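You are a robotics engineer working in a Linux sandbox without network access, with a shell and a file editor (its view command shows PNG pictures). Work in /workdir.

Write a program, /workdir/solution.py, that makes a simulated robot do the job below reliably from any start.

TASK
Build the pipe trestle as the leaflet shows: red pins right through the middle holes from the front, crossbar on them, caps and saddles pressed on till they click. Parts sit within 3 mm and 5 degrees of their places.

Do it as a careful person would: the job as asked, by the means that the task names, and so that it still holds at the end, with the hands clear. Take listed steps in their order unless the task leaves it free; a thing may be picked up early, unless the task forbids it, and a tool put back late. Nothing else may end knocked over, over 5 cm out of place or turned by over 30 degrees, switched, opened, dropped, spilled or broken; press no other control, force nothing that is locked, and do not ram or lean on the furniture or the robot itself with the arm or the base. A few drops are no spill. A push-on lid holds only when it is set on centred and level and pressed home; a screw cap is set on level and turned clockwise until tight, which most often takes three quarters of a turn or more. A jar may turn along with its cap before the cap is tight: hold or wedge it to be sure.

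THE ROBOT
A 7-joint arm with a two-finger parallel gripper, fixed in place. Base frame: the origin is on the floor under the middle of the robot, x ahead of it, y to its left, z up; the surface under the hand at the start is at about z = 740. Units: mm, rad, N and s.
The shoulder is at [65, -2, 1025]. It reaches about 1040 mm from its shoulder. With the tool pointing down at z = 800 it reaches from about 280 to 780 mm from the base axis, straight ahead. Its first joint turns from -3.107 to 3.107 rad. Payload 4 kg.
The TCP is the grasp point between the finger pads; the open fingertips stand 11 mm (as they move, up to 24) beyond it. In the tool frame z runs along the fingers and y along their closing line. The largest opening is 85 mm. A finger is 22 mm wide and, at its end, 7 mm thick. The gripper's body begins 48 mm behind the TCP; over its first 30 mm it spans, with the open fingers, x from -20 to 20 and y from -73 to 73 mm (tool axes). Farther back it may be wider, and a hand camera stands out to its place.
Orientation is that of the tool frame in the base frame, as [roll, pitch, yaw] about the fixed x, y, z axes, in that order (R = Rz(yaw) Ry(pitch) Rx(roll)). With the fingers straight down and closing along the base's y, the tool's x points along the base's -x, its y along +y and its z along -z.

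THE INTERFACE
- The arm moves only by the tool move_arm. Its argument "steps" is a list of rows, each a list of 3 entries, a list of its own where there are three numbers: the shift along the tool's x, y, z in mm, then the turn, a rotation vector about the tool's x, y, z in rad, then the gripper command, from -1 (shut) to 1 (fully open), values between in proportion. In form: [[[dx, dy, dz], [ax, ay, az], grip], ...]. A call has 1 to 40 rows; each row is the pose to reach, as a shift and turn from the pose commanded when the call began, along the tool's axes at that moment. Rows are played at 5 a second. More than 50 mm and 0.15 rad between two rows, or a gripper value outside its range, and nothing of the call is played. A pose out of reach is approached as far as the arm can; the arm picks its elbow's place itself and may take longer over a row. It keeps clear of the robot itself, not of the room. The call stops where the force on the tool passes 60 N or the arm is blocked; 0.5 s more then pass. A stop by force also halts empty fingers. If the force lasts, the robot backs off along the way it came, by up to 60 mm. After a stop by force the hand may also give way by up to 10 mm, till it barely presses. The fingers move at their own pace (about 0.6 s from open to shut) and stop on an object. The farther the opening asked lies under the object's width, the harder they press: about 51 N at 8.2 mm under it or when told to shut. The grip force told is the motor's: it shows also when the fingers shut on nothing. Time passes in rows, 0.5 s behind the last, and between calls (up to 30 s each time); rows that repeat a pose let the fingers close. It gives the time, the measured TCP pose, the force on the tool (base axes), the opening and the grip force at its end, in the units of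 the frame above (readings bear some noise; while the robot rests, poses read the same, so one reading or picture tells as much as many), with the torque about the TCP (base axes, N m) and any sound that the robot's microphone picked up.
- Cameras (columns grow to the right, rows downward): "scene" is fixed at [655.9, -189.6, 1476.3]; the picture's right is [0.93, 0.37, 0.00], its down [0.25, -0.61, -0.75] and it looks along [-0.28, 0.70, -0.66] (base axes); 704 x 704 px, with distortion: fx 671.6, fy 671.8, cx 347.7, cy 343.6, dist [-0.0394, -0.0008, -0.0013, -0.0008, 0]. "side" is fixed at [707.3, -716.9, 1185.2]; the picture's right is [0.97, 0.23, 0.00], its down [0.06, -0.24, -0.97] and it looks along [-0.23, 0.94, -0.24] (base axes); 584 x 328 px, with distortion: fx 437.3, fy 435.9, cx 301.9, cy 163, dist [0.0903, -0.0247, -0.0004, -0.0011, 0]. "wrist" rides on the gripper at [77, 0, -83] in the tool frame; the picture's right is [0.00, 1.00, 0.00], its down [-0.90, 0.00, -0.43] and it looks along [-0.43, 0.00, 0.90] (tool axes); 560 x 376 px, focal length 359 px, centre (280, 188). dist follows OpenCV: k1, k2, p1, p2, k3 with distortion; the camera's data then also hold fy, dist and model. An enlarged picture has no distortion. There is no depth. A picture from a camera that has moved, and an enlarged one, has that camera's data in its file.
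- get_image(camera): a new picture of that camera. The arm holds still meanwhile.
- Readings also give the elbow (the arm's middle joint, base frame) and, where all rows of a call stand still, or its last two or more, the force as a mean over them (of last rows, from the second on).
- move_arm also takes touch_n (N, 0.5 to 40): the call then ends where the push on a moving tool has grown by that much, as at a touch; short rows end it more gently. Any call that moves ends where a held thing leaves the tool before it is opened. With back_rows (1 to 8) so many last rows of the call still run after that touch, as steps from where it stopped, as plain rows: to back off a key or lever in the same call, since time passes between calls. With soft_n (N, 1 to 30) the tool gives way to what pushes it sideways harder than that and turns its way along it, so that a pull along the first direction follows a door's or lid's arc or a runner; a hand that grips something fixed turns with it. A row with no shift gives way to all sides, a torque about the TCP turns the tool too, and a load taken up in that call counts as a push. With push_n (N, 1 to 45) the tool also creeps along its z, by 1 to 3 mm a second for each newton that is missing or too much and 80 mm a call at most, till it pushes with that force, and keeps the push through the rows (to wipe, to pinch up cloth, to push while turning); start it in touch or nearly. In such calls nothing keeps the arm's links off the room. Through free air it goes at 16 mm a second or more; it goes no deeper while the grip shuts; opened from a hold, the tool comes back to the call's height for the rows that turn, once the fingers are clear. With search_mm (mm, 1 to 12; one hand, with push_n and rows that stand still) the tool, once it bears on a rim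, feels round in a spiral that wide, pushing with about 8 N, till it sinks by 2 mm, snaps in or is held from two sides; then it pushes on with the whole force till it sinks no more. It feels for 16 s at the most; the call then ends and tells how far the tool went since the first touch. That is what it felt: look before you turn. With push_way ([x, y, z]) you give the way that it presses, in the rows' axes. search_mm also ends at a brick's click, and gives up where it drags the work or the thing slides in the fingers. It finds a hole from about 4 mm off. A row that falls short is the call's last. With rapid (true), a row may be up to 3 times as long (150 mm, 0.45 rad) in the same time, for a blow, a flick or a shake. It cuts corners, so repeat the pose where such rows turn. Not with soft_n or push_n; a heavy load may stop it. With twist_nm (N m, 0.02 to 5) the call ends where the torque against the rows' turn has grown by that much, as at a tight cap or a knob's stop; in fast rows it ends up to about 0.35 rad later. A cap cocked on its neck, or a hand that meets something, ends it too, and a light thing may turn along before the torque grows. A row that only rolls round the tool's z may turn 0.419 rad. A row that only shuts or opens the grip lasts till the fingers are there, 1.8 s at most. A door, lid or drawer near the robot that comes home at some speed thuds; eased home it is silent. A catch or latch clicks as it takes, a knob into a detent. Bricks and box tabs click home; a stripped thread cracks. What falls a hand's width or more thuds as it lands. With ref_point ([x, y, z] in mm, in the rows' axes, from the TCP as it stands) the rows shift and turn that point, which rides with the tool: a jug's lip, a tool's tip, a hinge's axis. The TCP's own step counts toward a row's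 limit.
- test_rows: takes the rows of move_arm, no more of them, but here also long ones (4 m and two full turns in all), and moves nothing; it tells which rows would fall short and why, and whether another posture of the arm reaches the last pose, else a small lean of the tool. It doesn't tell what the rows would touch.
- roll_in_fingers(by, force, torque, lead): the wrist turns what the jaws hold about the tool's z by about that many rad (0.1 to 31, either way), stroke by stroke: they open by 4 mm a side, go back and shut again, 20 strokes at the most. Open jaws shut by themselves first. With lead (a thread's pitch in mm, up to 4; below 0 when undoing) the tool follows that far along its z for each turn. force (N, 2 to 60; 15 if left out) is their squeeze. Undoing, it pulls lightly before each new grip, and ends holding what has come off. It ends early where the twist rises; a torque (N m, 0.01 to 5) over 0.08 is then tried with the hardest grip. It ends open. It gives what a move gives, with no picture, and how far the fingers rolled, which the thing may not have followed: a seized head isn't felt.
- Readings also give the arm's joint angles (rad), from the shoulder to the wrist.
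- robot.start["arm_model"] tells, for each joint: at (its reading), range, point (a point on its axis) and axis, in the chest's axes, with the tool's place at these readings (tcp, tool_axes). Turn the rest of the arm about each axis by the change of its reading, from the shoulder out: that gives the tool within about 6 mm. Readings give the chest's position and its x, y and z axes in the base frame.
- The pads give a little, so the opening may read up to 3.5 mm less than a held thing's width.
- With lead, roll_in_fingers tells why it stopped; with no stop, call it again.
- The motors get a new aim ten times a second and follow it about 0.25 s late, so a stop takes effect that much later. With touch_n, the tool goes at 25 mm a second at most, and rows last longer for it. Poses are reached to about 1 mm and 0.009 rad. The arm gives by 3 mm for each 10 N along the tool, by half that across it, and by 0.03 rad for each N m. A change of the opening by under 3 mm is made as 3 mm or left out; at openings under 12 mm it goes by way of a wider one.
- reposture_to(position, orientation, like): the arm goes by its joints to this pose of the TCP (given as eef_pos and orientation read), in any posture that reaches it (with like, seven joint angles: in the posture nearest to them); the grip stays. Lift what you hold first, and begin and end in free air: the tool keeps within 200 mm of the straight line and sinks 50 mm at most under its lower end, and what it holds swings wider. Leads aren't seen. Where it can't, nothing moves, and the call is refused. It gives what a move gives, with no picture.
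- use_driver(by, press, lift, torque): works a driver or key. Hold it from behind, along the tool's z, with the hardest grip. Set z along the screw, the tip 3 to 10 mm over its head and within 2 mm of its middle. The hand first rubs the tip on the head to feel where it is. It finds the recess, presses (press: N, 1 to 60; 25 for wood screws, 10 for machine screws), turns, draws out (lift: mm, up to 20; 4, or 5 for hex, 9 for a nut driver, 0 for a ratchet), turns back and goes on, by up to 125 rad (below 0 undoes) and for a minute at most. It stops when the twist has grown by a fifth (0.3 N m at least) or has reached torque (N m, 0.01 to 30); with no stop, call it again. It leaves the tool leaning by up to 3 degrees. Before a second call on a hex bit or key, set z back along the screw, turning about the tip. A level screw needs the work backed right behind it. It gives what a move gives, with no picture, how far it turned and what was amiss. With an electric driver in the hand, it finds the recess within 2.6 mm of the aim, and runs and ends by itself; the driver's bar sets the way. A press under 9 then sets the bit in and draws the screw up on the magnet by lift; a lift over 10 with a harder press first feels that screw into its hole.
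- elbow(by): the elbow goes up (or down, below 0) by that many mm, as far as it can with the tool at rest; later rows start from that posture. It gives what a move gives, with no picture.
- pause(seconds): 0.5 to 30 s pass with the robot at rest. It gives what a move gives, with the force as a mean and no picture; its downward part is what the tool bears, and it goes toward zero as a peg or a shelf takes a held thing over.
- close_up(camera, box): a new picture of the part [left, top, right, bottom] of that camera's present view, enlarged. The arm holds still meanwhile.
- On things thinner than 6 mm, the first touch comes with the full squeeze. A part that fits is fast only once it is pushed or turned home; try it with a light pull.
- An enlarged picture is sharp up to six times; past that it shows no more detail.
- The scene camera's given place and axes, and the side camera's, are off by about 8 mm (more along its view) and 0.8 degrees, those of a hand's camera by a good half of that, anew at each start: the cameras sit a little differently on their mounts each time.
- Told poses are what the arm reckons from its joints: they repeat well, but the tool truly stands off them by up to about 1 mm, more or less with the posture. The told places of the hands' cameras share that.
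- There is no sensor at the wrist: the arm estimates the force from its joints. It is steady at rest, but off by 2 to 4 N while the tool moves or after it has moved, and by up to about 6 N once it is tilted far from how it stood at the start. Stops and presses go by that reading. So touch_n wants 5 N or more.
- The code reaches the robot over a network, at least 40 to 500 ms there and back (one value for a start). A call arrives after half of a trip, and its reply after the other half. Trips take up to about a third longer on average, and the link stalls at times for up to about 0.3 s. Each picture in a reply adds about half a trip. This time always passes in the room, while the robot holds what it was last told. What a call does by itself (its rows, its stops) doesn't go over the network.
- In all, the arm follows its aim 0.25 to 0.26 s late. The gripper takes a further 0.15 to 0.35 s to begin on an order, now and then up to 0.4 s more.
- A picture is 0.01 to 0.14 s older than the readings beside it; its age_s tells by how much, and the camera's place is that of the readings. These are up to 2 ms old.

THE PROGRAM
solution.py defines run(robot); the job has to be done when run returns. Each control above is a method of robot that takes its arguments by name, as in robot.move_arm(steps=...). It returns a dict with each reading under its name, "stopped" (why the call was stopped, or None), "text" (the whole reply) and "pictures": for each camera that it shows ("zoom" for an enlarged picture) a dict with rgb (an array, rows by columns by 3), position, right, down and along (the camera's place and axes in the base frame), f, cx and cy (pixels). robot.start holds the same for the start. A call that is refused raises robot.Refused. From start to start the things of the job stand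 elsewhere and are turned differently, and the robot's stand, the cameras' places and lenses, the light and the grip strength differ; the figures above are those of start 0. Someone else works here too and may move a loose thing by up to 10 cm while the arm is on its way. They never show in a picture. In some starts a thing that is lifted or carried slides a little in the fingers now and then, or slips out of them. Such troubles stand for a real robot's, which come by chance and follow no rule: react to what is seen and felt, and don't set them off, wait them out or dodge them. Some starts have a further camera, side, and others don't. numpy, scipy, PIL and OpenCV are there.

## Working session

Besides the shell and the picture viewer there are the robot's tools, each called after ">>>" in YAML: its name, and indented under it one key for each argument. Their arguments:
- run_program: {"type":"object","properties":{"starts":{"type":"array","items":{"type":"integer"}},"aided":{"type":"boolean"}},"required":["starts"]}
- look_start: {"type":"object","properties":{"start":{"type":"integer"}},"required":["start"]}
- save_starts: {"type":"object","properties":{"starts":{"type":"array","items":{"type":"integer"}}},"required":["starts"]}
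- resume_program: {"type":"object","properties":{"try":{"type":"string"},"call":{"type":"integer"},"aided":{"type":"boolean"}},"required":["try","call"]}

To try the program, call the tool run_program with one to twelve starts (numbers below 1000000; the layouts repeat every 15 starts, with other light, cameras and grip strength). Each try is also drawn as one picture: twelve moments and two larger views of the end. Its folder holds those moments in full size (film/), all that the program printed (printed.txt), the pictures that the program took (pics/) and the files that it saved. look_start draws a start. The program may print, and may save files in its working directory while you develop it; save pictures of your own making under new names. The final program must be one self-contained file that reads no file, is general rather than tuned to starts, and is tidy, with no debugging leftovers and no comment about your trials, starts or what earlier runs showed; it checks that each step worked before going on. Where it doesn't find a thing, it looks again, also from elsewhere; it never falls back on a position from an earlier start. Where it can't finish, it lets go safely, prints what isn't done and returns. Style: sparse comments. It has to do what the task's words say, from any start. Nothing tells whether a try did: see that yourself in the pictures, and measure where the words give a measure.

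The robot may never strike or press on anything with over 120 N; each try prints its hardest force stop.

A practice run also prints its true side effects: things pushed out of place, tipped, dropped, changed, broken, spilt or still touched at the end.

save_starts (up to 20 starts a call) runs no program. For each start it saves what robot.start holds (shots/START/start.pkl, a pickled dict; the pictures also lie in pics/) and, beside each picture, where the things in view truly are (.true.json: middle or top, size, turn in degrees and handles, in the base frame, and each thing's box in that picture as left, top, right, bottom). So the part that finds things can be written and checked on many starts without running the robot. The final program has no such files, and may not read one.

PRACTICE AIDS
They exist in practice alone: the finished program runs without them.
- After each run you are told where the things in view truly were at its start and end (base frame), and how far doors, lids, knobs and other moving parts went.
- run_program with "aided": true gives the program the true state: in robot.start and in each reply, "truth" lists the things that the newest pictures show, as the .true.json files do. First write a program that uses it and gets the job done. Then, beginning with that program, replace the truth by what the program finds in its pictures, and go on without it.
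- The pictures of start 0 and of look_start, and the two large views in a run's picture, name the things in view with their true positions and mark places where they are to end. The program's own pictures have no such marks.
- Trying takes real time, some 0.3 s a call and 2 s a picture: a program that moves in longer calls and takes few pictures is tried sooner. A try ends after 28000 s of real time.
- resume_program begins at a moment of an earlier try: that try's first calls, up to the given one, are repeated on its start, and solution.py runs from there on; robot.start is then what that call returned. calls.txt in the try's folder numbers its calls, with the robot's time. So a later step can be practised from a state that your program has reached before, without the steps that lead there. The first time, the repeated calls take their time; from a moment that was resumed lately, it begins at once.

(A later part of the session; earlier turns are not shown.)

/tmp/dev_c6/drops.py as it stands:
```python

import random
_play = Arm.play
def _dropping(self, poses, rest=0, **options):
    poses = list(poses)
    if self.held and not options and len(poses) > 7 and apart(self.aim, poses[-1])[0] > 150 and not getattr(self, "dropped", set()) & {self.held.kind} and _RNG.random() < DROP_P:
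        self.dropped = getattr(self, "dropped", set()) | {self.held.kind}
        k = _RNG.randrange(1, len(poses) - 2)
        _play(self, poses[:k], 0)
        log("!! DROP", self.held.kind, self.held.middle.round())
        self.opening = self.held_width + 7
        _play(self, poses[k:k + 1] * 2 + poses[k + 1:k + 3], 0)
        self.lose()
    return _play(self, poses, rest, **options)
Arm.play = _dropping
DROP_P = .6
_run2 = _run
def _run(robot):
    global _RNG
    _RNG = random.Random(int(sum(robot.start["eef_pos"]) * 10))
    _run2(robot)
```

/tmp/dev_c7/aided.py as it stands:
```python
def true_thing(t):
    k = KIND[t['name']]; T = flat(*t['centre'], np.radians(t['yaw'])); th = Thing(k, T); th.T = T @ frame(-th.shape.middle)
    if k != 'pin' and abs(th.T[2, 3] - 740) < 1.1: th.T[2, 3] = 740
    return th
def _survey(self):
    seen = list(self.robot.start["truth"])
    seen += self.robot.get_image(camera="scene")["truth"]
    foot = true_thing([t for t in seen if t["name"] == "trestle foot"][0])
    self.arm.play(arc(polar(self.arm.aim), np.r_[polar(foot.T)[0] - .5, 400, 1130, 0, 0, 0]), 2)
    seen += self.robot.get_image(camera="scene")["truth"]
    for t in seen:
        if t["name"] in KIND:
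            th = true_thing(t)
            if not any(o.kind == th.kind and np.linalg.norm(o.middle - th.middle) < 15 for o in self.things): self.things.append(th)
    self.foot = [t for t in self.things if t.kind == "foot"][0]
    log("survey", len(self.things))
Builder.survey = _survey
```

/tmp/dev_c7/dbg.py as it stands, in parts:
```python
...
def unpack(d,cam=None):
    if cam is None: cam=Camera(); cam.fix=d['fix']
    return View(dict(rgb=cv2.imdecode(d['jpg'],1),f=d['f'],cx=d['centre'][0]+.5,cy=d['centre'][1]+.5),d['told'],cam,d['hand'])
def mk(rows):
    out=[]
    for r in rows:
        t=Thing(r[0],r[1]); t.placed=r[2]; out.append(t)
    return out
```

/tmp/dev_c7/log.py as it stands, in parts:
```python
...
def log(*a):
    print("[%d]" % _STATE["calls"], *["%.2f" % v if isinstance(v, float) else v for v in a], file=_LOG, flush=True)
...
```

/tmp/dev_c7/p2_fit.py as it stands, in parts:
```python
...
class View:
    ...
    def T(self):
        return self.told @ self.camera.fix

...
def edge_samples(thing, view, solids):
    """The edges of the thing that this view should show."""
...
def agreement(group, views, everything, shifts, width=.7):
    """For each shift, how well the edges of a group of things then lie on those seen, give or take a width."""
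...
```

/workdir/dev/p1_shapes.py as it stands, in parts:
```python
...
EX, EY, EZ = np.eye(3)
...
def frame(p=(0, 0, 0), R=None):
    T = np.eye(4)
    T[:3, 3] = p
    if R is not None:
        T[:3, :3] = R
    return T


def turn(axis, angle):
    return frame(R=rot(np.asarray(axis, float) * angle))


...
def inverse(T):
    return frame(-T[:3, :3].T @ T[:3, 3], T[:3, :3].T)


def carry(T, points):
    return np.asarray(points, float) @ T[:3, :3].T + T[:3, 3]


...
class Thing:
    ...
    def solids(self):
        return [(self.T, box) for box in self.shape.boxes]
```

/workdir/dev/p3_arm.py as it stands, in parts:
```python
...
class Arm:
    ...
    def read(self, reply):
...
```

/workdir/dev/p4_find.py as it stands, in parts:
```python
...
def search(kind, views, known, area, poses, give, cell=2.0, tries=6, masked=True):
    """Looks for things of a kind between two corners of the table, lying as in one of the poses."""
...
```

```bash
cd /workdir && cat dev/log.py; cat dev/drops.py; grep -h -B3 "slipped out" runs/0{19,22,23}_start*/log.txt | cut -c1-200 | head -120
```

```text
import pickle, time, re
np.set_printoptions(precision=2, suppress=True, linewidth=200)
_LOG = open("log.txt", "w")
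_STATE = dict(truth=None, n=0, calls=0)
KIND = {'trestle foot': 'foot', 'sleeved crossbar': 'crossbar', 'trestle post': 'post', 'locking pin': 'pin', 'post cap': 'cap', 'pipe saddle': 'saddle'}
def log(*a):
    print("[%d]" % _STATE["calls"], *["%.2f" % v if isinstance(v, float) else v for v in a], file=_LOG, flush=True)
def log_move(arm, batch, options, reply):
    lines = [l for l in reply["text"].splitlines() if not re.match(r"(time_s|eef_pos|orientation|contact_force|moment|gripper_width|finger_force|joint angles|elbow|chest|mean force|truth|joints allow)", l)]
    err = arm.T[:3, 3] - batch[-1][:3, 3]
    log("  mv t=%.0f" % reply["time_s"], len(batch), arm.T[:3, 3].round(1), "err", err.round(1), (rotvec(arm.T[:3, :3] @ batch[-1][:3, :3].T) * 1000).round(0), "F", arm.force.round(0), "w", arm.width, "j3,7", round(arm.joints[2], 2), round(arm.joints[6], 2),
        {k: v for k, v in options.items() if k != "push_way"} or "", reply["stopped"] or "", " | ".join(lines)[:260])
def overlay(view, things, others, scale=1.0):
    im = np.clip(view.rgb[:, :, ::-1], 0, 255).astype(np.uint8).copy()
    for t in things:
        X, n, c = edge_samples(t, view, [s for o in others if o is not t for s in o.solids()])
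        if len(X) < 1: continue
        off, st = find_edges(view, view.pixels(X), n, c, max(1.6, view.scale(t.middle) * .8))
        for u, o, s in zip(view.pixels(X), off, st):
            good = s > 5 and abs(o) < max(view.slack, .45 * view.scale(t.middle))
            cv2.circle(im, (int(round(u[0] * 4)), int(round(u[1] * 4))), 4, (0, 255, 255) if good else (255, 0, 255), -1, cv2.LINE_AA, 2)
    return im
def show(t):
    return '%s (%.1f %.1f %.1f) yaw %.1f tilt %.1f sc %.2f ev %.0f' % (t.kind, *t.middle, np.degrees(yaw_of(t.T)), np.degrees(np.arccos(np.clip(t.T[2, 2], -1, 1))), t.score, t.evidence)
def log_fit(b, thing, views):
    _STATE["n"] += 1
    truth = [t for t in _STATE["truth"] or [] if KIND.get(t["name"]) == thing.kind]
    near = min(truth, key=lambda t: np.linalg.norm(thing.middle - t["centre"])) if truth else None
    log("fit#%d" % _STATE["n"], show(thing), ("true %s %s" % (near["centre"], near["yaw"])) if near else "")
    if views:
        im = overlay(views[-1], [thing], b.things)
        cv2.putText(im, "%d %s %.2f" % (_STATE["n"], thing.kind, thing.score), (4, 18), 0, .6, (255, 255, 255), 2, cv2.LINE_AA)
        cv2.imwrite("fit%03d.jpg" % _STATE["n"], im, [cv2.IMWRITE_JPEG_QUALITY, 88])
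def log_hold(b, before, tag):
    R = b.arm.T[:3, :3]; part = b.arm.held
    log("hold", tag, part.kind, "shift", R.T @ (part.middle - carry(before, part.shape.middle)), "turn", np.degrees(R.T @ rotvec(part.T[:3, :3] @ before[:3, :3].T)), "sc", float(part.score), "ev", int(part.evidence))
class _Spy:
    def __init__(self, robot):
        self._robot = robot; self.start = robot.start; self.Refused = robot.Refused
        _STATE["truth"] = robot.start.get("truth")
    def __getattr__(self, name):
        f = getattr(self._robot, name)
        def call(**kw):
            r = f(**kw); _STATE["calls"] += 1
            if r.get("truth") and r.get("pictures"): _STATE["truth"] = r["truth"]
            return r
        return call
_run = run
def run(robot):
    t = time.process_time()
    try:
        _run(_Spy(robot))
    finally:
        log("cpu", time.process_time() - t)
def log_search(kind, peaks, things):
    log("search", kind, " ".join("%.2f/%.2f/%d" % (m, t.score, t.evidence) for (m, _), t in zip(peaks, things)), "best", show(max(things, key=lambda t: t.evidence)))
def log_views(views):
    log("views", len(views))
def log_things(b, views):
    for t in b.things: log("thing", show(t))
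    _STATE["m"] = _STATE.get("m", 0) + 1
    ims = [cv2.resize(overlay(v, b.things, b.things), (560, 376)) for v in views][-18:]
    ims += [ims[0] * 0] * (-len(ims) % 3)
    cv2.imwrite("views%d.jpg" % _STATE["m"], np.vstack([np.hstack(ims[k:k + 3]) for k in range(0, len(ims), 3)]), [cv2.IMWRITE_JPEG_QUALITY, 85])
    pickle.dump(dict(views=[dict(jpg=cv2.imencode(".png", np.uint8(np.clip(v.rgb, 0, 255)))[1], f=v.f, centre=v.centre, told=v.told, hand=v.hand) for v in views], fix=b.camera.fix, table=b.camera.table,
                     things=[(t.kind, t.T, t.placed) for t in b.things], walls=b.walls, floor=b.floor, bare=b.bare), open("scan%d.pkl" % _STATE["m"], "wb"))
def _pack(v):
    return dict(jpg=cv2.imencode(".png", np.uint8(np.clip(v.rgb, 0, 255)))[1], f=v.f, centre=v.centre, told=v.told, hand=v.hand, fix=v.camera.fix)
def log_stage(b):
    _STATE["n"] += 1
    cv2.imwrite("fit%03d.jpg" % _STATE["n"], overlay(_STATE["view"], b.built(), b.things), [cv2.IMWRITE_JPEG_QUALITY, 88])
    log("stage picture", _STATE["n"])
def log_align(group, view, everything, shifts):
    if _STATE.get("view") is view: return
    _STATE["view"] = view
    pickle.dump(dict(view=_pack(view), things=[(t.kind, t.T, t.placed, t in group) for t in everything], shifts=shifts, truth=_STATE["truth"]), open("al%03d.pkl" % (_STATE["n"] + 1), "wb"))
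def log_study(b, kind, point, found, views):
    _STATE["s"] = _STATE.get("s", 0) + 1
    log("study#%d" % _STATE["s"], kind, point.round(), "->", show(found[0]) if found else None, _truth(kind))
    if views: cv2.imwrite("study%d.jpg" % _STATE["s"], np.hstack([cv2.resize(overlay(v, found[:1], b.things), (560, 376)) for v in views]), [cv2.IMWRITE_JPEG_QUALITY, 85])
    pickle.dump(dict(views=[_pack(v) for v in views], fix=b.camera.fix, table=b.camera.table, part=(kind, point), found=[t.T for t in found], things=[(t.kind, t.T, t.placed) for t in b.things], walls=b.walls, floor=b.floor, bare=b.bare), open("study%d.pkl" % _STATE["s"], "wb"))
def _truth(kind):
    return " ".join("true %s %s" % (np.round(t["centre"]), t.get("size")) for t in _STATE["truth"] or [] if KIND.get(t["name"]) == kind and t["centre"][2] < 900)

import random
_play = Arm.play
def _dropping(self, poses, rest=0, **options):
    poses = list(poses)
    if not self.held or options:
        self.fuse = None if not self.held else 1e9
    elif getattr(self, "fuse", None) is None:
        done = getattr(self, "dropped", set())
        self.fuse = _RNG.uniform(4, 50) if self.held.kind not in done and _RNG.random() < DROP_P else 1e9
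    if self.held and not options:
        if self.fuse < len(poses) and self.held.middle[2] > 775:
            self.dropped = getattr(self, "dropped", set()) | {self.held.kind}
            k, self.fuse = max(int(self.fuse), 0), None
            _play(self, poses[:k], 0)
            log("!! DROP", self.held.kind, self.held.middle.round())
            self.opening = self.held_width + 7
            _play(self, poses[k:k + 1] * 2 + poses[k + 1:k + 3], 0)
            self.lose()
        self.fuse -= len(poses)
    return _play(self, poses, rest, **options)
Arm.play = _dropping
DROP_P = .6
_run2 = _run
def _run(robot):
    global _RNG
    _RNG = random.Random(int(sum(robot.start["eef_pos"]) * 10 + robot.start["pictures"]["wrist"]["rgb"].sum() % 1000))
    _run2(robot)
[74]   mv t=149 22 [238.  531.9 924.1] err [-139.7  164.5    1.2] [-63.  42. 295.] F [-1. -0. -0.] w 0.00 j3,7 0.25 0.03  stopped in row 7: the held thing left the tool; the commanded pose is now the 
[75]   mv t=151 3 [238.1 531.6 924.3] err [ 0.1 -0.3  0.2] [-1. -2. -0.] F [-1. -0. -0.] w 36.80 j3,7 0.25 0.03   
[76]   mv t=153 6 [237.6 529.1 969.5] err [ 0.5 -0.2  0.3] [ 0. -0.  0.] F [ 0. -1. -0.] w 36.80 j3,7 0.25 0.01   
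[76] !! trouble right post the post slipped out of the fingers
--
[206]   mv t=410 6 [433.9 550.8 822.9] err [ 0.7  0.1 -0.4] [2. 1. 3.] F [ 0. -0.  0.] w 0.00 j3,7 -0.18 0.32  stopped in row 6: the held thing left the tool; the commanded pose is now the measured on
[207]   mv t=411 3 [433.7 550.9 823.2] err [-0.2  0.1  0.3] [-2.  0.  2.] F [ 0. -0.  1.] w 36.80 j3,7 -0.18 0.32   
[208]   mv t=413 6 [433.6 550.8 868.1] err [-0.2 -0.1 -0.1] [-0.  0.  0.] F [-0. -0. -0.] w 36.80 j3,7 -0.18 0.33   
[208] !! trouble crossbar the crossbar slipped out of the fingers
--
[312]   mv t=711 22 [360.3 479.6 959.7] err [ 0.4 -0.3  0.6] [ 3.  0. -0.] F [-0.  1. -0.] w 0.00 j3,7 -0.08 -0.03  stopped in row 22: the held thing left the tool; the commanded pose is now the measu
[313]   mv t=712 3 [360.3 479.6 959.6] err [ 0.   0.  -0.1] [0. 0. 0.] F [-0.  1. -0.] w 40.30 j3,7 -0.08 -0.03   
[314]   mv t=714 5 [ 360.4  479.  1004.3] err [ 0.  -0.6 -0.3] [0. 0. 0.] F [ 1.  0. -1.] w 40.30 j3,7 -0.08 -0.03   
[314] !! trouble left cap the cap slipped out of the fingers
--
[260]   mv t=496 4 [681.9 432.6 806.7] err [-0.3 -0.2  0.5] [ 3.  5. -3.] F [ 1.  0. -2.] w 30.80 j3,7 0.41 -0.23   
[261]   mv t=498 3 [681.8 432.7 806.4] err [-0.4 -0.1  0.2] [ 3.  5. -3.] F [ 1.  0. -2.] w 47.20 j3,7 0.41 -0.23   
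[262]   mv t=500 6 [670.8 429.5 850.4] err [0.  0.1 0.5] [ 0. -0.  0.] F [1. 1. 0.] w 47.20 j3,7 0.42 -0.23   
[262] !! trouble right saddle the saddle slipped out of the fingers
--
[115]   mv t=244 23 [568.2 171.9 976.4] err [ -1.3 -41.2  -0.6] [-3.  3. 21.] F [ 0.  0. -0.] w 0.00 j3,7 0.10 -0.68  stopped in row 18: the held thing left the tool; the commanded pose is now the mea
[116]   mv t=245 3 [568.4 171.8 976.1] err [ 0.2 -0.1 -0.3] [ 2. -1. -0.] F [ 0.  1. -0.] w 24.90 j3,7 0.10 -0.68   
[117]   mv t=247 5 [ 568.2  172.2 1021.1] err [-0.3  0.4  0. ] [ 0. -0. -0.] F [ 0.  1. -2.] w 24.90 j3,7 0.10 -0.68   
[117] !! trouble left pin the pin slipped out of the fingers
--
[261]   mv t=495 8 [599.2 424.5 824. ] err [-0.7  0.6 -1.1] [-5.  2. -1.] F [-0.  0.  0.] w 0.00 j3,7 0.08 0.10  stopped in row 8: the held thing left the tool; the commanded pose is now the measured 
[262]   mv t=497 3 [599.2 424.4 823.8] err [ 0.  -0.1 -0.2] [0. 0. 0.] F [-0.  0.  0.] w 40.40 j3,7 0.08 0.10   
[263]   mv t=499 5 [595.1 421.  868.6] err [-0.1  0.   0.1] [0. 0. 0.] F [-1.  0. -1.] w 40.40 j3,7 0.08 0.10   
[263] !! trouble right cap the cap slipped out of the fingers
--
[283]   mv t=538 22 [521.5 481.5 976. ] err [214.9 -88.3  -1. ] [ -3.  -2. -15.] F [-2.  0. -1.] w 0.00 j3,7 0.05 -0.09  stopped in row 10: the held thing left the tool; the commanded pose is now the 
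[284]   mv t=540 3 [521.9 481.4 976.3] err [ 0.4 -0.1  0.3] [ 3. -1.  0.] F [-1.  1. -1.] w 41.60 j3,7 0.05 -0.09   
[285]   mv t=542 6 [ 521.7  480.8 1021.5] err [ 0.  -0.5  0.2] [ 1. -2. -1.] F [-2. -0.  0.] w 41.60 j3,7 0.04 -0.09   
[285] !! trouble right cap the cap slipped out of the fingers
--
[140]   mv t=265 15 [278.6 389.8 978. ] err [-58.3  36.9   1. ] [ -2.   1. 229.] F [-1. -0.  1.] w 0.00 j3,7 0.22 -0.64  stopped in row 9: the held thing left the tool; the commanded pose is now the m
[141]   mv t=267 3 [278.5 390.  977.8] err [-0.1  0.2 -0.2] [-2. -1.  0.] F [-1. -0.  0.] w 36.70 j3,7 0.22 -0.64   
[142]   mv t=268 5 [ 278.5  389.9 1022.8] err [-0.1 -0.3  0. ] [-0. -0. -0.] F [-0. -2. -1.] w 36.70 j3,7 0.22 -0.65   
[142] !! trouble crossbar the crossbar slipped out of the fingers
--
[278]   mv t=716 18 [318.7 488.4 825.2] err [-57.4 -12.3   0.5] [ -92. -255.  119.] F [-0.  0.  1.] w 0.00 j3,7 -0.48 0.47  stopped in row 11: the held thing left the tool; the commanded pose is now t
[279]   mv t=718 3 [319.  488.3 825. ] err [ 0.3 -0.1 -0.2] [0. 0. 0.] F [0. 1. 0.] w 36.70 j3,7 -0.48 0.47   
[280]   mv t=720 6 [343.7 476.4 861.1] err [ 0.  -0.2  0.3] [0. 0. 0.] F [1. 0. 0.] w 36.70 j3,7 -0.48 0.46   
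[280] !! trouble crossbar the crossbar slipped out of the fingers
--
[450]   mv t=1326 22 [276.2 504.9 848.7] err [75.9 -6.6 -0.7] [ 128. -188. 1453.] F [-0.  1.  0.] w 0.00 j3,7 -0.24 -0.29  stopped in row 5: the held thing left the tool; the commanded pose is now the
[451]   mv t=1327 3 [276.2 504.9 849.2] err [0.  0.  0.5] [0. 0. 0.] F [-0.  0.  0.] w 36.70 j3,7 -0.25 -0.29   
[452]   mv t=1329 6 [276.9 504.6 894.6] err [-0.2 -0.1  0.4] [0. 0. 0.] F [-0. -2. -1.] w 36.70 j3,7 -0.26 -0.27   
[452] !! trouble crossbar the crossbar slipped out of the fingers
--
[510]   mv t=1523 22 [137.4 520.  852.3] err [-14.7  -2.4   1.1] [  15.  -54. 1512.] F [-1.  1.  0.] w 0.00 j3,7 -0.18 -0.15  stopped in row 4: the held thing left the tool; the commanded pose is now 
[511]   mv t=1524 3 [137.5 520.2 852.4] err [0.1 0.2 0.1] [-2.  0. -0.] F [-0.  0.  1.] w 36.70 j3,7 -0.18 -0.15   
[512]   mv t=1526 6 [140.3 536.1 894.8] err [ 0.  -0.1  0.4] [0. 0. 0.] F [-0. -0. -0.] w 36.70 j3,7 -0.18 -0.14   
[512] !! trouble crossbar the crossbar slipped out of the fingers
--
[212]   mv t=399 23 [ 542.7 -205.5  908.1] err [  75.4 -303.5  -68.8] [-2. -7. 49.] F [-0. -1.  0.] w 0.00 j3,7 0.35 0.54  stopped in row 4: the held thing left the tool; the commanded pose is now the
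[213]   mv t=401 3 [ 542.9 -205.5  908.1] err [0.2 0.  0. ] [2. 2. 0.] F [-2. -2.  1.] w 40.30 j3,7 0.35 0.54   
[214]   mv t=402 5 [ 542.7 -205.9  953.1] err [ 0.1 -0.4  0. ] [-0. -0. -0.] F [-1. -0. -0.] w 40.30 j3,7 0.36 0.52   
[214] !! trouble right cap the cap slipped out of the fingers
--
[51]   mv t=110 9 [343.6 309.3 978.4] err [-1.  21.6  1. ] [ 6. -4.  3.] F [ 1. -2.  0.] w 16.50 j3,7 0.30 -0.61  stopped in row 5: the held thing left the tool; the commanded pose is now the measured
[52]   mv t=112 3 [343.6 309.4 978.3] err [ 0.   0.1 -0.1] [-2. -0.  2.] F [ 2. -2.  1.] w 36.70 j3,7 0.30 -0.61   
[53]   mv t=114 5 [ 343.   308.6 1023.3] err [-0.5 -0.6  0. ] [0. 0. 0.] F [ 2. -1. -2.] w 36.70 j3,7 0.30 -0.63   
[53] !! trouble left post the post slipped out of the fingers
--
[136]   mv t=307 9 [341.  330.6 977.5] err [-3.8 42.9  0.1] [ 4. -1.  2.] F [ 0.  0. -1.] w 0.00 j3,7 0.17 -0.69  stopped in row 4: the held thing left the tool; the commanded pose is now the measured
[137]   mv t=309 3 [341.2 330.5 977.3] err [ 0.2 -0.1 -0.2] [-2.  1. -0.] F [ 0.  0. -1.] w 36.70 j3,7 0.17 -0.69   
[138]   mv t=310 5 [ 340.9  330.  1022.5] err [-0.2 -0.4  0.2] [ 0. -1. -0.] F [ 0. -0. -1.] w 36.70 j3,7 0.17 -0.70   
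[138] !! trouble left post the post slipped out of the fingers
--
[309]   mv t=660 22 [504.1 217.8 977.2] err [185.8 -67.3   0.2] [  -5.   -5. -121.] F [ 1. -0.  0.] w 22.40 j3,7 0.05 -0.46  stopped in row 10: the held thing left the tool; the commanded pose is now 
[310]   mv t=662 3 [503.8 217.9 977.2] err [-0.3  0.1  0. ] [0. 0. 0.] F [0. 0. 1.] w 41.10 j3,7 0.05 -0.46   heard: thud
[311]   mv t=664 6 [ 503.7  217.2 1022.6] err [ 0.1 -1.   0.4] [0. 0. 0.] F [-1.  0. -1.] w 41.10 j3,7 0.05 -0.46   
[311] !! trouble left cap the cap slipped out of the fingers
--
[178]   mv t=372 4 [372.  601.9 798.8] err [0.1 0.  0.6] [ 0. -1.  2.] F [-0.  1.  1.] w 19.60 j3,7 -0.54 0.56  stopped in row 4: the held thing left the tool; the commanded pose is now the measured o
[179]   mv t=374 3 [372.  601.8 798.7] err [ 0.  -0.1 -0.1] [0. 0. 0.] F [-1.  1.  1.] w 36.90 j3,7 -0.54 0.57   
[180]   mv t=376 5 [372.1 601.6 844.1] err [ 0.1 -0.2  0.4] [0. 0. 0.] F [ 0.  0. -1.] w 36.90 j3,7 -0.54 0.59   
[180] !! trouble crossbar the crossbar slipped out of the fingers
--
[287]   mv t=634 8 [375.9 475.5 822.4] err [-51.3  15.7  -0.2] [  3.   4. 571.] F [ 1.  1. -0.] w 10.80 j3,7 -0.42 1.16  stopped in row 3: the held thing left the tool; the commanded pose is now the m
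[288]   mv t=636 3 [375.9 475.6 822.5] err [0.  0.1 0.1] [ 0. -3.  2.] F [0. 1. 0.] w 44.40 j3,7 -0.42 1.16   
[289]   mv t=638 6 [375.8 475.7 868. ] err [-0.2  0.2  0.5] [0. 0. 0.] F [ 0. -0. -1.] w 44.40 j3,7 -0.44 1.18   
[289] !! trouble left saddle the saddle slipped out of the fingers
--
[127]   mv t=255 4 [568.9 166.5 804.2] err [ 0.4 -0.3  0.2] [-2.  1.  4.] F [ 1. -0. -0.] w 0.00 j3,7 0.13 0.86  stopped in row 4: the held thing left the tool; the commanded pose is now the measured 
[128]   mv t=257 3 [568.8 166.5 804.2] err [-0.1  0.   0. ] [0. 0. 0.] F [ 1. -0. -0.] w 24.80 j3,7 0.13 0.86   
[129]   mv t=259 5 [570.8 172.5 849.2] err [-0.1  0.4  0.4] [-0.  0.  1.] F [-0. -0. -0.] w 24.80 j3,7 0.13 0.85   
[129] !! trouble right pin the pin slipped out of the fingers
--
[190]   mv t=378 4 [283.4 439.4 798.2] err [ 0.1 -0.4  0. ] [-1.  1. -2.] F [ 1. -1. -0.] w 0.00 j3,7 -0.01 1.12  stopped in row 4: the held thing left the tool; the commanded pose is now the measured
[191]   mv t=380 3 [283.3 439.3 798.1] err [-0.1 -0.1 -0.1] [-3.  0. -0.] F [ 1. -1. -0.] w 36.80 j3,7 -0.01 1.12   
[192]   mv t=382 5 [283.2 439.4 842.8] err [-0.2 -0.1 -0.3] [-0. -0.  0.] F [ 0. -0. -0.] w 36.80 j3,7 -0.02 1.11   
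[192] !! trouble crossbar the crossbar slipped out of the fingers
```

```bash
cd /workdir/runs/023_start124 && python3 -c "
import cv2,numpy as np
ims=[cv2.resize(cv2.imread('fit%03d.jpg'%k),(560,376)) for k in (33,34,35,36,37,38)]
cv2.imwrite('/tmp/a.jpg',np.vstack([np.hstack(ims[:3]),np.hstack(ims[3:])]))"; ls al0*; cat /workdir/dev/dbg.py; cat /tmp/t12.py
```

```text
al003.pkl
al005.pkl
al006.pkl
al008.pkl
al009.pkl
al010.pkl
al012.pkl
al014.pkl
al015.pkl
al016.pkl
al017.pkl
al019.pkl
al021.pkl
al022.pkl
al023.pkl
al024.pkl
al025.pkl
al026.pkl
al027.pkl
al028.pkl
al030.pkl
al032.pkl
al033.pkl
al034.pkl
al035.pkl
al036.pkl
al037.pkl
al038.pkl
al039.pkl
al053.pkl
al055.pkl
al056.pkl
al058.pkl
al059.pkl
al060.pkl
al061.pkl
al062.pkl
al063.pkl
al064.pkl
al066.pkl
al068.pkl
al069.pkl
al070.pkl
al071.pkl
al072.pkl
al074.pkl
al076.pkl
al077.pkl
al078.pkl
al079.pkl
al081.pkl
al083.pkl
al084.pkl
al085.pkl
al086.pkl
al088.pkl
al090.pkl
al091.pkl
al092.pkl
al093.pkl
al095.pkl
al097.pkl
al098.pkl
import sys,pickle,glob,time,os
sys.path.insert(0,'/workdir/tools'); from mont import mont
for f in sorted(glob.glob('/workdir/dev/p[0-9]_*.py')): exec(compile(''.join(l if '#dbg' not in l else '\n' for l in open(f)),f,'exec'))
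np.set_printoptions(precision=2,suppress=True,linewidth=170)
_s=open('/workdir/dev/log.py').read()
exec(_s[_s.index('KIND ='):_s.index('def log(')]); exec(_s[_s.index('def overlay'):_s.index('def log_fit')])
_s=open('/workdir/dev/aided.py').read(); exec(_s[:_s.index('def _survey')])
def scene_view(pic,cam=None):
    return View(pic,frame(pic['position'],np.c_[pic['right'],pic['down'],pic['along']]),cam or Camera(),[])
def unpack(d,cam=None):
    if cam is None: cam=Camera(); cam.fix=d['fix']
    return View(dict(rgb=cv2.imdecode(d['jpg'],1),f=d['f'],cx=d['centre'][0]+.5,cy=d['centre'][1]+.5),d['told'],cam,d['hand'])
def mk(rows):
    out=[]
    for r in rows:
        t=Thing(r[0],r[1]); t.placed=r[2]; out.append(t)
    return out
exec(open('/workdir/dev/dbg.py').read()); exec(open('/workdir/tools/layouts.py').read())
import re
b=builder_for(0); n_all=0
for lg in sorted(glob.glob('/workdir/runs/01[2-8]*/log.txt')):
    L=open(lg).read().splitlines()
    for i,l in enumerate(L):
        m=re.search(r'hold sunk (\w+)',l)
        if m:
            n=int(re.search(r'fit#(\d+)',L[i-1])[1]); f=lg.replace('log.txt','al%03d.pkl'%n)
            if not os.path.exists(f): continue
            ch=[x for x in L[i:i+12] if 'hold chosen' in x]
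            if not ch: continue
            old=np.array(re.search(r'shift \[(.*?)\]',ch[0])[1].split(),float); oldt=np.array(re.search(r'turn \[(.*?)\]',ch[0])[1].split(),float)
            d=pickle.load(open(f,'rb')); v=unpack(d['view']); th=mk(d['things']); p=[t for t,r in zip(th,d['things']) if r[3]][0]; T0=p.T
            b.things=th; b.arm.T=tool=v.hand[0][0]; b.arm.held=p; b.as_gripped=inverse(tool)@T0; b.snap=lambda *a: v
            b.check_hold(); R=tool[:3,:3]; new=R.T@(p.middle-carry(T0,p.shape.middle)); n_all+=1
            if abs(new-old).max()>.6:
                tr=[t for t in d['truth'] or [] if KIND.get(t['name'])==p.kind]
                tr=min(tr,key=lambda t:np.linalg.norm(p.middle-t['centre'])) if tr else None
                res=[x for x in L[i:i+40] if re.search(r'\] left ',x)]
                print(f[14:],p.kind,'new',new,'%.1f'%np.degrees(apart(T0,p.T)[1]),'old',old,'%.1f'%np.linalg.norm(oldt),'true',R.T@(tr['centre']-carry(T0,p.shape.middle)) if tr and np.linalg.norm(p.middle-tr['centre'])<30 else '',res[0].split('[')[1][-8:] if res else '')
print(n_all)
```

View /tmp/a.jpg

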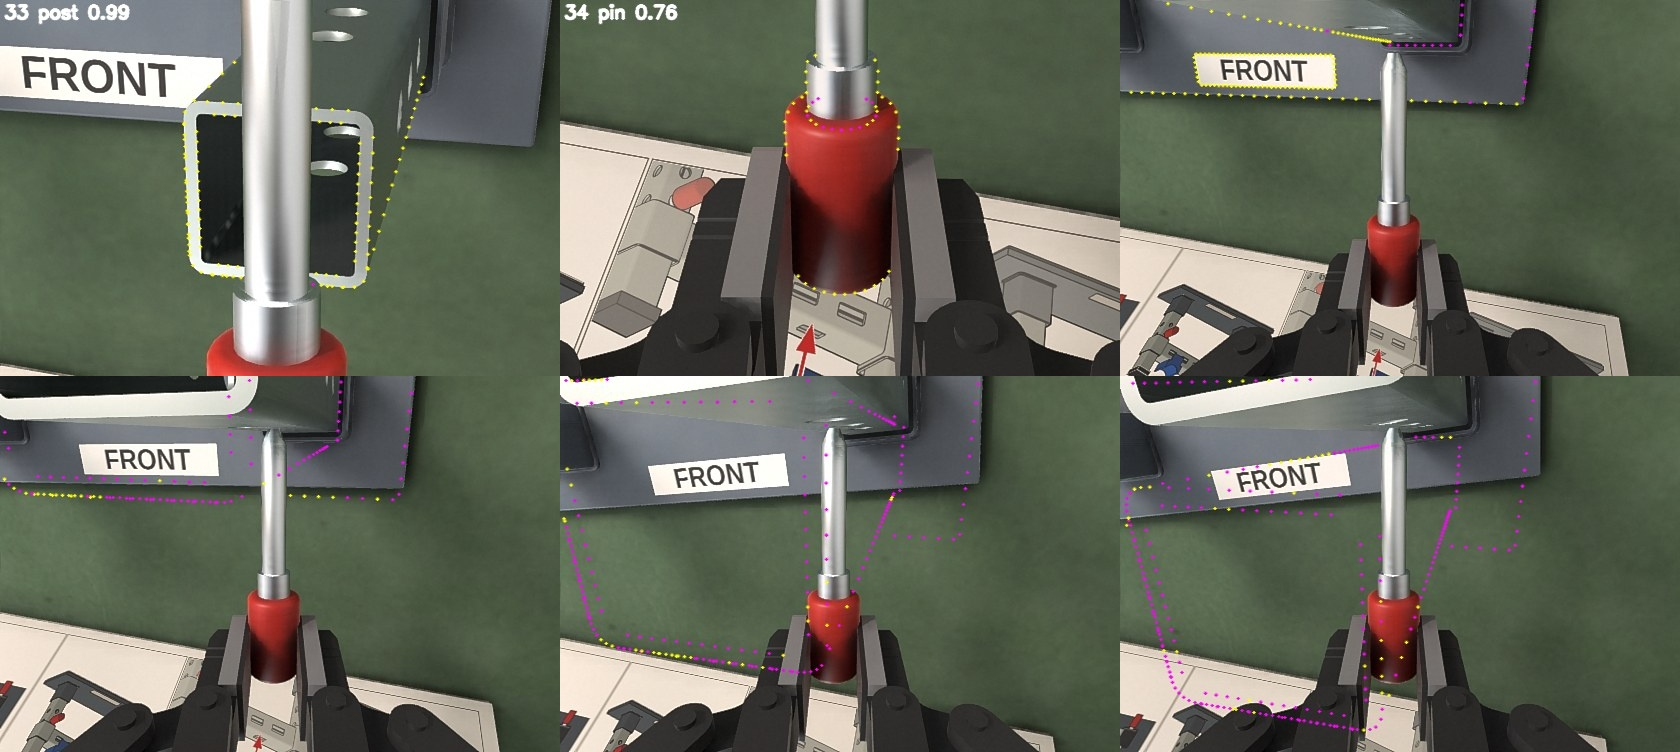

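```bash
cd /workdir && cat > /tmp/t20.py <<'E'
exec(open('/workdir/dev/dbg.py').read())
import re
for lg in sorted(glob.glob('/workdir/runs/0[12][0-9]*/log.txt')):
    L=open(lg).read().splitlines(); row=[]
    for i,l in enumerate(L):
        m=re.search(r'stage picture (\d+)',l)
        if m:
            f=lg.replace('log.txt','al%03d.pkl'%int(m[1]))
            if not os.path.exists(f): continue
            d=pickle.load(open(f,'rb')); v=unpack(d['view']); th=mk(d['things']); g=[t for t,r in zip(th,d['things']) if r[3]]
            sh=d['shifts']; a=agreement(g,[v],th,sh); k=(a-.1*np.tanh(np.linalg.norm(sh,axis=1)/6)).argmax()
            n=sum(len(edge_samples(t,v,[s for o in th if o is not t for s in o.solids()])[0]) for t in g)
            dep=re.search(r'stage (\S+) (\S+)',L[i-1])
            if dep[1]=='-5' and row: print(lg[14:-8],' | '.join(row)); row=[]
            row.append('%s: %4.1f %.2f n%d'%(dep[1],k*.5-4,a[k],n))
    if row: print(lg[14:-8],' | '.join(row))
E
python3 /tmp/t20.py > /tmp/t20.out; wc -l /tmp/t20.out; python3 - <<'E'
import re
rows=[]
for l in open('/tmp/t20.out'):
    ms=[float(x) for x in re.findall(r' (\d\.\d\d) n',l)]; ss=[float(x) for x in re.findall(r': +(\S+) ',l)]
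    rows.append((min(ms),min(ms)/ms[0],l.strip()))
rows.sort()
for r in rows[:32]: print('%.2f %.2f %s'%r)
import numpy as np
print(np.percentile([r[0] for r in rows],[10,25,50,75]))
E
```

```text
94 /tmp/t20.out
0.19 0.23 018_start41 -5:  0.0 0.83 n146 | 9:  3.5 0.50 n173 | 37: -0.5 0.19 n260
0.25 0.31 023_start124 -5:  0.0 0.80 n151 | 10:  1.5 0.50 n104 | 24: -2.5 0.35 n202 | 38:  0.0 0.25 n260
0.43 0.59 019_start106 -5: -0.5 0.73 n24 | 10:  0.0 0.43 n172 | 24: -0.5 0.61 n231 | 38:  0.5 0.73 n245
0.44 0.52 022_start170 -5:  0.0 0.85 n135 | 10:  0.0 0.44 n199 | 24:  0.0 0.62 n300 | 38:  0.0 0.78 n226
0.47 0.68 014_start19 -5:  0.0 0.69 n111 | 9:  0.0 0.47 n156 | 37:  0.0 0.59 n214
0.51 0.61 022_start119 -5:  0.0 0.84 n120 | 10:  0.0 0.66 n177 | 24:  0.0 0.51 n236 | 38:  0.5 0.57 n203
0.51 0.69 022_start110 -5:  0.0 0.74 n130 | 10:  0.5 0.61 n174 | 24:  0.0 0.51 n188 | 38:  0.0 0.77 n213
0.51 1.00 014_start16 -5:  0.0 0.51 n37 | 9: -0.5 0.57 n154 | 37: -0.5 0.79 n229
0.52 0.60 015_start35 -5:  0.0 0.87 n100 | 9:  0.0 0.52 n146 | 37:  0.0 0.69 n273
0.54 0.61 015_start35 -5:  0.0 0.89 n112 | 9:  0.0 0.65 n202 | 37:  0.0 0.54 n317
0.55 0.77 019_start112 -5:  0.0 0.71 n111 | 10:  0.0 0.55 n160 | 24:  0.0 0.75 n240 | 38:  0.0 0.69 n210
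0.57 0.66 022_start110 -5:  0.0 0.87 n111 | 10:  0.5 0.65 n180 | 24:  0.0 0.57 n241 | 38:  0.0 0.80 n208
0.60 0.69 019_start109 -5:  0.0 0.87 n121 | 10:  0.0 0.60 n178 | 24: -0.5 0.75 n239 | 38:  0.5 0.80 n235
0.60 0.71 018_start3 -5: -0.5 0.85 n100 | 9:  0.0 0.66 n183 | 37:  0.0 0.60 n301
0.60 0.71 023_start124 -5: -0.5 0.85 n163 | 10:  0.0 0.62 n225 | 24:  0.0 0.60 n307 | 38: -0.5 0.72 n249
0.61 0.73 014_start15 -5:  0.0 0.83 n108 | 9: -0.5 0.61 n174 | 37: -0.5 0.75 n217
0.61 0.73 019_start111 -5:  0.0 0.83 n49 | 10: -0.5 0.74 n143 | 24: -0.5 0.63 n171 | 38:  0.0 0.61 n204
0.62 0.71 023_start113 -5:  0.0 0.87 n113 | 10:  0.0 0.66 n166 | 24:  0.0 0.62 n223 | 38:  0.0 0.77 n220
0.63 0.80 017_start38 -5: -0.5 0.79 n162 | 9:  0.0 0.82 n207 | 37:  0.0 0.63 n251
0.64 0.74 014_start19 -5: -0.5 0.86 n146 | 9:  0.0 0.78 n111 | 37: -0.5 0.64 n187
0.64 0.79 022_start114 -5:  0.0 0.81 n170 | 10: -0.5 0.78 n221 | 24: -0.5 0.69 n301 | 38:  0.0 0.64 n254
0.64 0.82 015_start38 -5:  0.0 0.78 n163 | 9:  0.0 0.64 n201 | 37:  0.0 0.73 n251
0.65 0.78 023_start126 -5: -0.5 0.83 n140 | 10: -0.5 0.84 n177 | 24: -0.5 0.82 n277 | 38: -0.5 0.65 n254
0.65 0.81 015_start39 -5:  0.0 0.80 n134 | 9:  0.0 0.65 n192 | 37:  0.0 0.77 n227
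0.65 1.00 019_start105 -5:  0.0 0.65 n123 | 10:  0.0 0.84 n163 | 24:  0.0 0.73 n215 | 38:  0.0 0.79 n216
0.66 0.79 023_start120 -5:  0.0 0.84 n99 | 10: -0.5 0.77 n143 | 24:  0.0 0.77 n194 | 38:  1.0 0.66 n183
0.66 1.00 017_start38 -5:  0.5 0.66 n163 | 9:  0.0 0.82 n207 | 37:  0.0 0.72 n250
0.67 0.76 022_start118 -5:  0.0 0.88 n103 | 10:  0.0 0.86 n186 | 24:  0.0 0.85 n238 | 38:  0.5 0.67 n225
0.67 0.81 019_start109 -5:  0.0 0.83 n150 | 10:  0.0 0.84 n111 | 24:  0.0 0.70 n184 | 38:  0.0 0.67 n215
0.67 0.81 023_start121 -5: -0.5 0.83 n161 | 10: -0.5 0.73 n114 | 24:  0.0 0.67 n181 | 38:  0.0 0.72 n240
0.68 1.00 022_start114 -5: -0.5 0.68 n148 | 10:  0.5 0.80 n214 | 24:  0.5 0.68 n292 | 38:  0.5 0.74 n248
0.69 0.83 019_start112 -5: -0.5 0.83 n140 | 10:  0.0 0.86 n205 | 24:  0.0 0.84 n334 | 38:  0.0 0.69 n231
[0.543 0.65  0.75  0.8  ]
```

```bash
cd /workdir && cat > /tmp/t21.py <<'E'
exec(open('/workdir/dev/dbg.py').read())
import re
rows=[]
for lg in sorted(glob.glob('/workdir/runs/0[12][0-9]*/log.txt')):
    L=open(lg).read().splitlines(); row=[]
    for i,l in enumerate(L):
        m=re.search(r'stage picture (\d+)',l)
        if m:
            f=lg.replace('log.txt','al%03d.pkl'%int(m[1]))
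            if not os.path.exists(f): continue
            d=pickle.load(open(f,'rb')); v=unpack(d['view']); th=mk(d['things']); g=[t for t in th if t.kind=='foot']
            sh=d['shifts']; r=[]
            for ev in (th,[t for t in th if t.kind!='post']):
                a=agreement(g,[v],ev,sh); k=(a-.1*np.tanh(np.linalg.norm(sh,axis=1)/6)).argmax()
                n=sum(len(edge_samples(t,v,[s for o in ev if o is not t for s in o.solids()])[0]) for t in g)
                r+=[k*.5-4,a[k],n]
            dep=re.search(r'stage (\S+) (\S+)',L[i-1])
            if dep[1]=='-5' and row: rows.append((lg[14:-8],np.array(row))); row=[]
            row.append([float(dep[1])]+r)
    if row: rows.append((lg[14:-8],np.array(row)))
pickle.dump(rows,open('/tmp/t21.pkl','wb'))
for c in (1,4):
    print('----')
    for n,r in sorted(rows,key=lambda x:x[1][:,c+1].min())[:14]: print(n,' | '.join('%d: %4.1f %.2f n%d'%(x[0],*x[c:c+3]) for x in r))
    print('by shift')
    for n,r in sorted(rows,key=lambda x:-np.ptp(x[1][:,c]))[:8]: print(n,' | '.join('%d: %4.1f %.2f n%d'%(x[0],*x[c:c+3]) for x in r))
E
python3 /tmp/t21.py
```

```text
----
014_start16 -5:  0.0 0.00 n0 | 9:  0.0 0.00 n0 | 37: -0.5 0.90 n69
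014_start19 -5: -0.5 0.89 n60 | 9:  0.0 0.00 n0 | 37:  0.0 0.90 n68
018_start7 -5:  0.0 0.87 n56 | 9:  0.0 0.00 n0 | 37:  0.0 0.87 n76
019_start105 -5:  0.5 0.89 n52 | 10:  0.0 0.00 n0 | 24:  0.0 0.40 n9 | 38:  0.0 0.90 n77
019_start106 -5:  0.0 0.00 n0 | 10:  0.0 0.00 n0 | 24:  0.0 0.22 n5 | 38:  0.5 0.88 n90
019_start112 -5: -0.5 0.90 n57 | 10:  0.0 0.00 n0 | 24:  0.0 0.00 n0 | 38: -0.5 0.90 n72
022_start110 -5:  0.0 0.91 n85 | 10:  0.0 0.00 n0 | 24:  0.0 0.04 n1 | 38:  0.0 0.91 n79
022_start110 -5:  0.0 0.89 n59 | 10:  0.0 0.09 n2 | 24:  0.0 0.04 n1 | 38:  0.0 0.89 n76
023_start124 -5:  0.0 0.85 n119 | 10:  5.5 0.41 n22 | 24: 23.0 0.23 n24 | 38:  0.0 0.16 n45
018_start41 -5:  0.0 0.83 n103 | 9:  0.5 0.72 n43 | 37: 13.5 0.21 n81
018_start35 -5:  0.5 0.88 n91 | 9:  0.0 0.27 n6 | 37:  0.5 0.86 n38
018_start7 -5:  0.0 0.88 n59 | 9:  0.0 0.36 n8 | 37:  0.0 0.88 n79
015_start35 -5:  0.0 0.89 n94 | 9:  0.0 0.40 n9 | 37:  0.0 0.85 n36
023_start113 -5:  0.0 0.89 n96 | 10:  0.0 0.45 n10 | 24:  0.0 0.80 n18 | 38:  0.0 0.87 n48
by shift
023_start124 -5:  0.0 0.85 n119 | 10:  5.5 0.41 n22 | 24: 23.0 0.23 n24 | 38:  0.0 0.16 n45
018_start41 -5:  0.0 0.83 n103 | 9:  0.5 0.72 n43 | 37: 13.5 0.21 n81
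023_start120 -5:  0.0 0.86 n119 | 10:  3.0 0.84 n134
017_start14 -5:  0.0 0.89 n113 | 9:  0.0 0.75 n17 | 37:  1.0 0.87 n36
023_start120 -5:  0.0 0.88 n73 | 10:  0.0 0.90 n66 | 24:  0.5 0.89 n71 | 38:  1.0 0.89 n85
014_start14 -5:  0.0 0.90 n113 | 9:  0.0 0.76 n17 | 37:  0.5 0.86 n28
014_start15 -5: -0.5 0.86 n72 | 9:  0.0 0.88 n63 | 37:  0.0 0.88 n80
014_start15 -5: -0.5 0.87 n94 | 9:  0.0 0.45 n10 | 37: -0.5 0.88 n48
----
019_start112 -5:  0.0 0.79 n98 | 10:  0.0 0.07 n108 | 24:  0.0 0.08 n127 | 38: -0.5 0.61 n131
018_start41 -5:  0.0 0.81 n105 | 9:  0.0 0.35 n113 | 37:  0.0 0.09 n131
014_start16 -5:  4.0 0.35 n53 | 9:  0.0 0.09 n92 | 37:  0.0 0.62 n118
022_start110 -5: -0.5 0.83 n96 | 10:  0.0 0.09 n106 | 24:  0.0 0.20 n129 | 38:  0.0 0.64 n130
019_start105 -5:  0.0 0.52 n98 | 10:  0.0 0.11 n109 | 24: 23.5 0.46 n128 | 38:  0.0 0.64 n131
014_start19 -5: -1.0 0.85 n98 | 9:  0.0 0.12 n107 | 37:  0.0 0.60 n131
019_start109 -5:  0.0 0.87 n115 | 10:  0.0 0.13 n123 | 24:  0.0 0.17 n139 | 38:  0.0 0.30 n138
022_start110 -5: -0.5 0.75 n101 | 10:  0.0 0.13 n111 | 24:  0.5 0.16 n130 | 38:  0.0 0.63 n130
019_start106 -5: 12.0 0.31 n55 | 10:  0.5 0.15 n97 | 24: 14.0 0.35 n108 | 38:  0.5 0.69 n131
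014_start15 -5: -0.5 0.86 n95 | 9:  0.0 0.16 n105 | 37:  0.0 0.49 n128
018_start7 -5:  0.0 0.54 n97 | 9:  0.0 0.16 n107 | 37:  0.0 0.60 n131
014_start19 -5:  0.0 0.87 n114 | 9:  0.0 0.16 n122 | 37:  0.0 0.36 n137
023_start121 -5: -0.5 0.86 n128 | 10:  0.0 0.16 n143 | 24:  0.0 0.20 n159 | 38:  0.0 0.28 n163
019_start106 -5:  0.5 0.84 n132 | 10:  0.0 0.17 n146 | 24:  0.5 0.23 n161 | 38:  0.0 0.30 n165
by shift
019_start105 -5:  0.0 0.52 n98 | 10:  0.0 0.11 n109 | 24: 23.5 0.46 n128 | 38:  0.0 0.64 n131
023_start124 -5:  0.0 0.83 n123 | 10:  3.5 0.67 n126 | 24: 13.0 0.32 n135 | 38: 19.5 0.24 n147
019_start106 -5: 12.0 0.31 n55 | 10:  0.5 0.15 n97 | 24: 14.0 0.35 n108 | 38:  0.5 0.69 n131
014_start16 -5:  4.0 0.35 n53 | 9:  0.0 0.09 n92 | 37:  0.0 0.62 n118
023_start120 -5:  0.0 0.75 n142 | 10:  3.0 0.74 n164
014_start19 -5: -1.0 0.85 n98 | 9:  0.0 0.12 n107 | 37:  0.0 0.60 n131
017_start14 -5:  0.0 0.88 n114 | 9:  0.0 0.21 n119 | 37:  1.0 0.36 n129
018_start38 -5:  1.0 0.72 n107 | 9:  0.0 0.40 n117 | 37:  0.0 0.67 n130
```

```bash
cd /workdir && cat > /tmp/t22.py <<'E'
exec(open('/workdir/dev/dbg.py').read())
import re
rows=[]; tt=[]
pushes=np.arange(-3,20)
for lg in sorted(glob.glob('/workdir/runs/0[12][0-9]*/log.txt')):
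    L=open(lg).read().splitlines(); row=[]
    for i,l in enumerate(L):
        m=re.search(r'stage picture (\d+)',l)
        if m:
            f=lg.replace('log.txt','al%03d.pkl'%int(m[1]))
            if not os.path.exists(f): continue
            d=pickle.load(open(f,'rb')); v=unpack(d['view']); th=mk(d['things']); g=[t for t,r in zip(th,d['things']) if r[3]]
            foot=g[0]; x=100*np.sign(carry(inverse(foot.T),v.T[:3,3])[0]); rest=[t for t in th if t not in g and t.kind=='pin']
            t0=time.time(); a=[]
            for p in pushes:
                pivot=foot.T@frame((-1.5*x,0,0)); M=pivot@turn(EZ,p/(2.5*x))@inverse(pivot)
                mv=[Thing(t.kind,M@t.T) for t in g]
                a.append(agreement(mv,[v],mv+rest,np.outer((-.25,.25),foot.T[:3,1])).max())
            a=np.array(a); tt.append(time.time()-t0)
            k=(a-.1*np.tanh(abs(pushes)/6)).argmax()
            dep=re.search(r'stage (\S+) (\S+)',L[i-1])
            if dep[1]=='-5' and row: rows.append((lg[14:-8],np.array(row))); row=[]
            row.append([float(dep[1]),pushes[k],a[k],a[pushes<=1].max(),a[pushes>=4].max()])
    if row: rows.append((lg[14:-8],np.array(row)))
print(np.mean(tt))
def sh(n,r): print(n,' | '.join('%d: %4.1f %.2f (%.2f/%.2f)'%tuple(x) for x in r))
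for n,r in sorted(rows,key=lambda x:(x[1][:,3]-x[1][:,4]).min())[:16]: sh(n,r)
print('by shift')
for n,r in sorted(rows,key=lambda x:-np.ptp(x[1][:,1]))[:10]: sh(n,r)
E
python3 /tmp/t22.py
```

```text
0.06611409955474018
023_start120 -5:  0.0 0.83 (0.83/0.45) | 10:  4.0 0.78 (0.47/0.79)
023_start124 -5:  0.0 0.78 (0.78/0.29) | 10:  6.0 0.72 (0.47/0.72) | 24: 19.0 0.47 (0.31/0.47) | 38:  0.0 0.25 (0.25/0.30)
018_start41 -5:  0.0 0.81 (0.81/0.20) | 9:  3.0 0.63 (0.42/0.47) | 37:  6.0 0.27 (0.19/0.27)
022_start170 -5:  0.0 0.85 (0.85/0.23) | 10:  0.0 0.83 (0.83/0.55) | 24:  0.0 0.64 (0.64/0.52) | 38:  0.0 0.72 (0.72/0.40)
014_start17 -5:  0.0 0.86 (0.86/0.74) | 9:  0.0 0.84 (0.84/0.64) | 37:  0.0 0.87 (0.87/0.50)
023_start122 -5:  0.0 0.82 (0.82/0.70) | 10:  0.0 0.78 (0.78/0.64) | 24:  0.0 0.81 (0.81/0.45) | 38:  0.0 0.85 (0.85/0.43)
014_start17 -5:  0.0 0.85 (0.85/0.71) | 9:  0.0 0.85 (0.85/0.54) | 37:  0.0 0.86 (0.86/0.51)
019_start107 -5:  0.0 0.84 (0.84/0.70) | 10:  0.0 0.83 (0.83/0.51) | 24:  0.0 0.84 (0.84/0.54) | 38:  0.0 0.87 (0.87/0.34)
022_start118 -5:  0.0 0.88 (0.88/0.26) | 10:  0.0 0.80 (0.80/0.46) | 24:  0.0 0.86 (0.86/0.60) | 38:  0.0 0.67 (0.67/0.52)
022_start170 -5:  0.0 0.65 (0.65/0.27) | 10:  0.0 0.43 (0.43/0.28) | 24:  0.0 0.65 (0.65/0.50) | 38:  0.0 0.80 (0.80/0.49)
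022_start119 -5:  0.0 0.83 (0.83/0.28) | 10:  0.0 0.65 (0.65/0.37) | 24:  0.0 0.51 (0.51/0.34) | 38:  0.0 0.61 (0.61/0.36)
015_start35 -5:  0.0 0.88 (0.88/0.23) | 9:  0.0 0.50 (0.50/0.33) | 37:  0.0 0.69 (0.69/0.43)
023_start113 -5:  0.0 0.87 (0.87/0.24) | 10:  0.0 0.57 (0.57/0.40) | 24:  0.0 0.63 (0.63/0.42) | 38:  0.0 0.75 (0.75/0.47)
019_start112 -5:  0.0 0.86 (0.86/0.25) | 10:  0.0 0.87 (0.87/0.40) | 24:  0.0 0.69 (0.69/0.51) | 38:  0.0 0.69 (0.69/0.44)
022_start113 -5:  0.0 0.86 (0.86/0.25) | 10:  0.0 0.79 (0.79/0.52) | 24:  0.0 0.69 (0.69/0.50) | 38:  0.0 0.78 (0.78/0.51)
022_start117 -5:  0.0 0.88 (0.88/0.32) | 10:  0.0 0.84 (0.84/0.39) | 24:  0.0 0.84 (0.84/0.62) | 38:  0.0 0.75 (0.75/0.56)
by shift
023_start124 -5:  0.0 0.78 (0.78/0.29) | 10:  6.0 0.72 (0.47/0.72) | 24: 19.0 0.47 (0.31/0.47) | 38:  0.0 0.25 (0.25/0.30)
018_start41 -5:  0.0 0.81 (0.81/0.20) | 9:  3.0 0.63 (0.42/0.47) | 37:  6.0 0.27 (0.19/0.27)
023_start120 -5:  0.0 0.83 (0.83/0.45) | 10:  4.0 0.78 (0.47/0.79)
023_start120 -5:  0.0 0.84 (0.84/0.30) | 10: -1.0 0.75 (0.75/0.29) | 24:  0.0 0.75 (0.75/0.37) | 38:  2.0 0.73 (0.68/0.36)
014_start14 -5:  0.0 0.87 (0.87/0.30) | 9: -1.0 0.73 (0.73/0.24) | 37:  0.0 0.77 (0.77/0.42)
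014_start16 -5:  0.0 0.70 (0.70/0.34) | 9: -1.0 0.56 (0.56/0.29) | 37:  0.0 0.79 (0.79/0.42)
017_start36 -5:  1.0 0.84 (0.84/0.35) | 9:  0.0 0.77 (0.77/0.24) | 37:  0.0 0.72 (0.72/0.33)
018_start7 -5:  0.0 0.82 (0.82/0.23) | 9:  0.0 0.84 (0.84/0.40) | 37: -1.0 0.79 (0.79/0.44)
022_start114 -5:  0.0 0.80 (0.80/0.24) | 10:  0.0 0.80 (0.80/0.48) | 24: -1.0 0.69 (0.69/0.43) | 38:  0.0 0.67 (0.67/0.39)
022_start114 -5:  0.0 0.77 (0.77/0.25) | 10:  0.0 0.76 (0.76/0.50) | 24:  1.0 0.67 (0.67/0.40) | 38:  0.0 0.73 (0.73/0.38)
```

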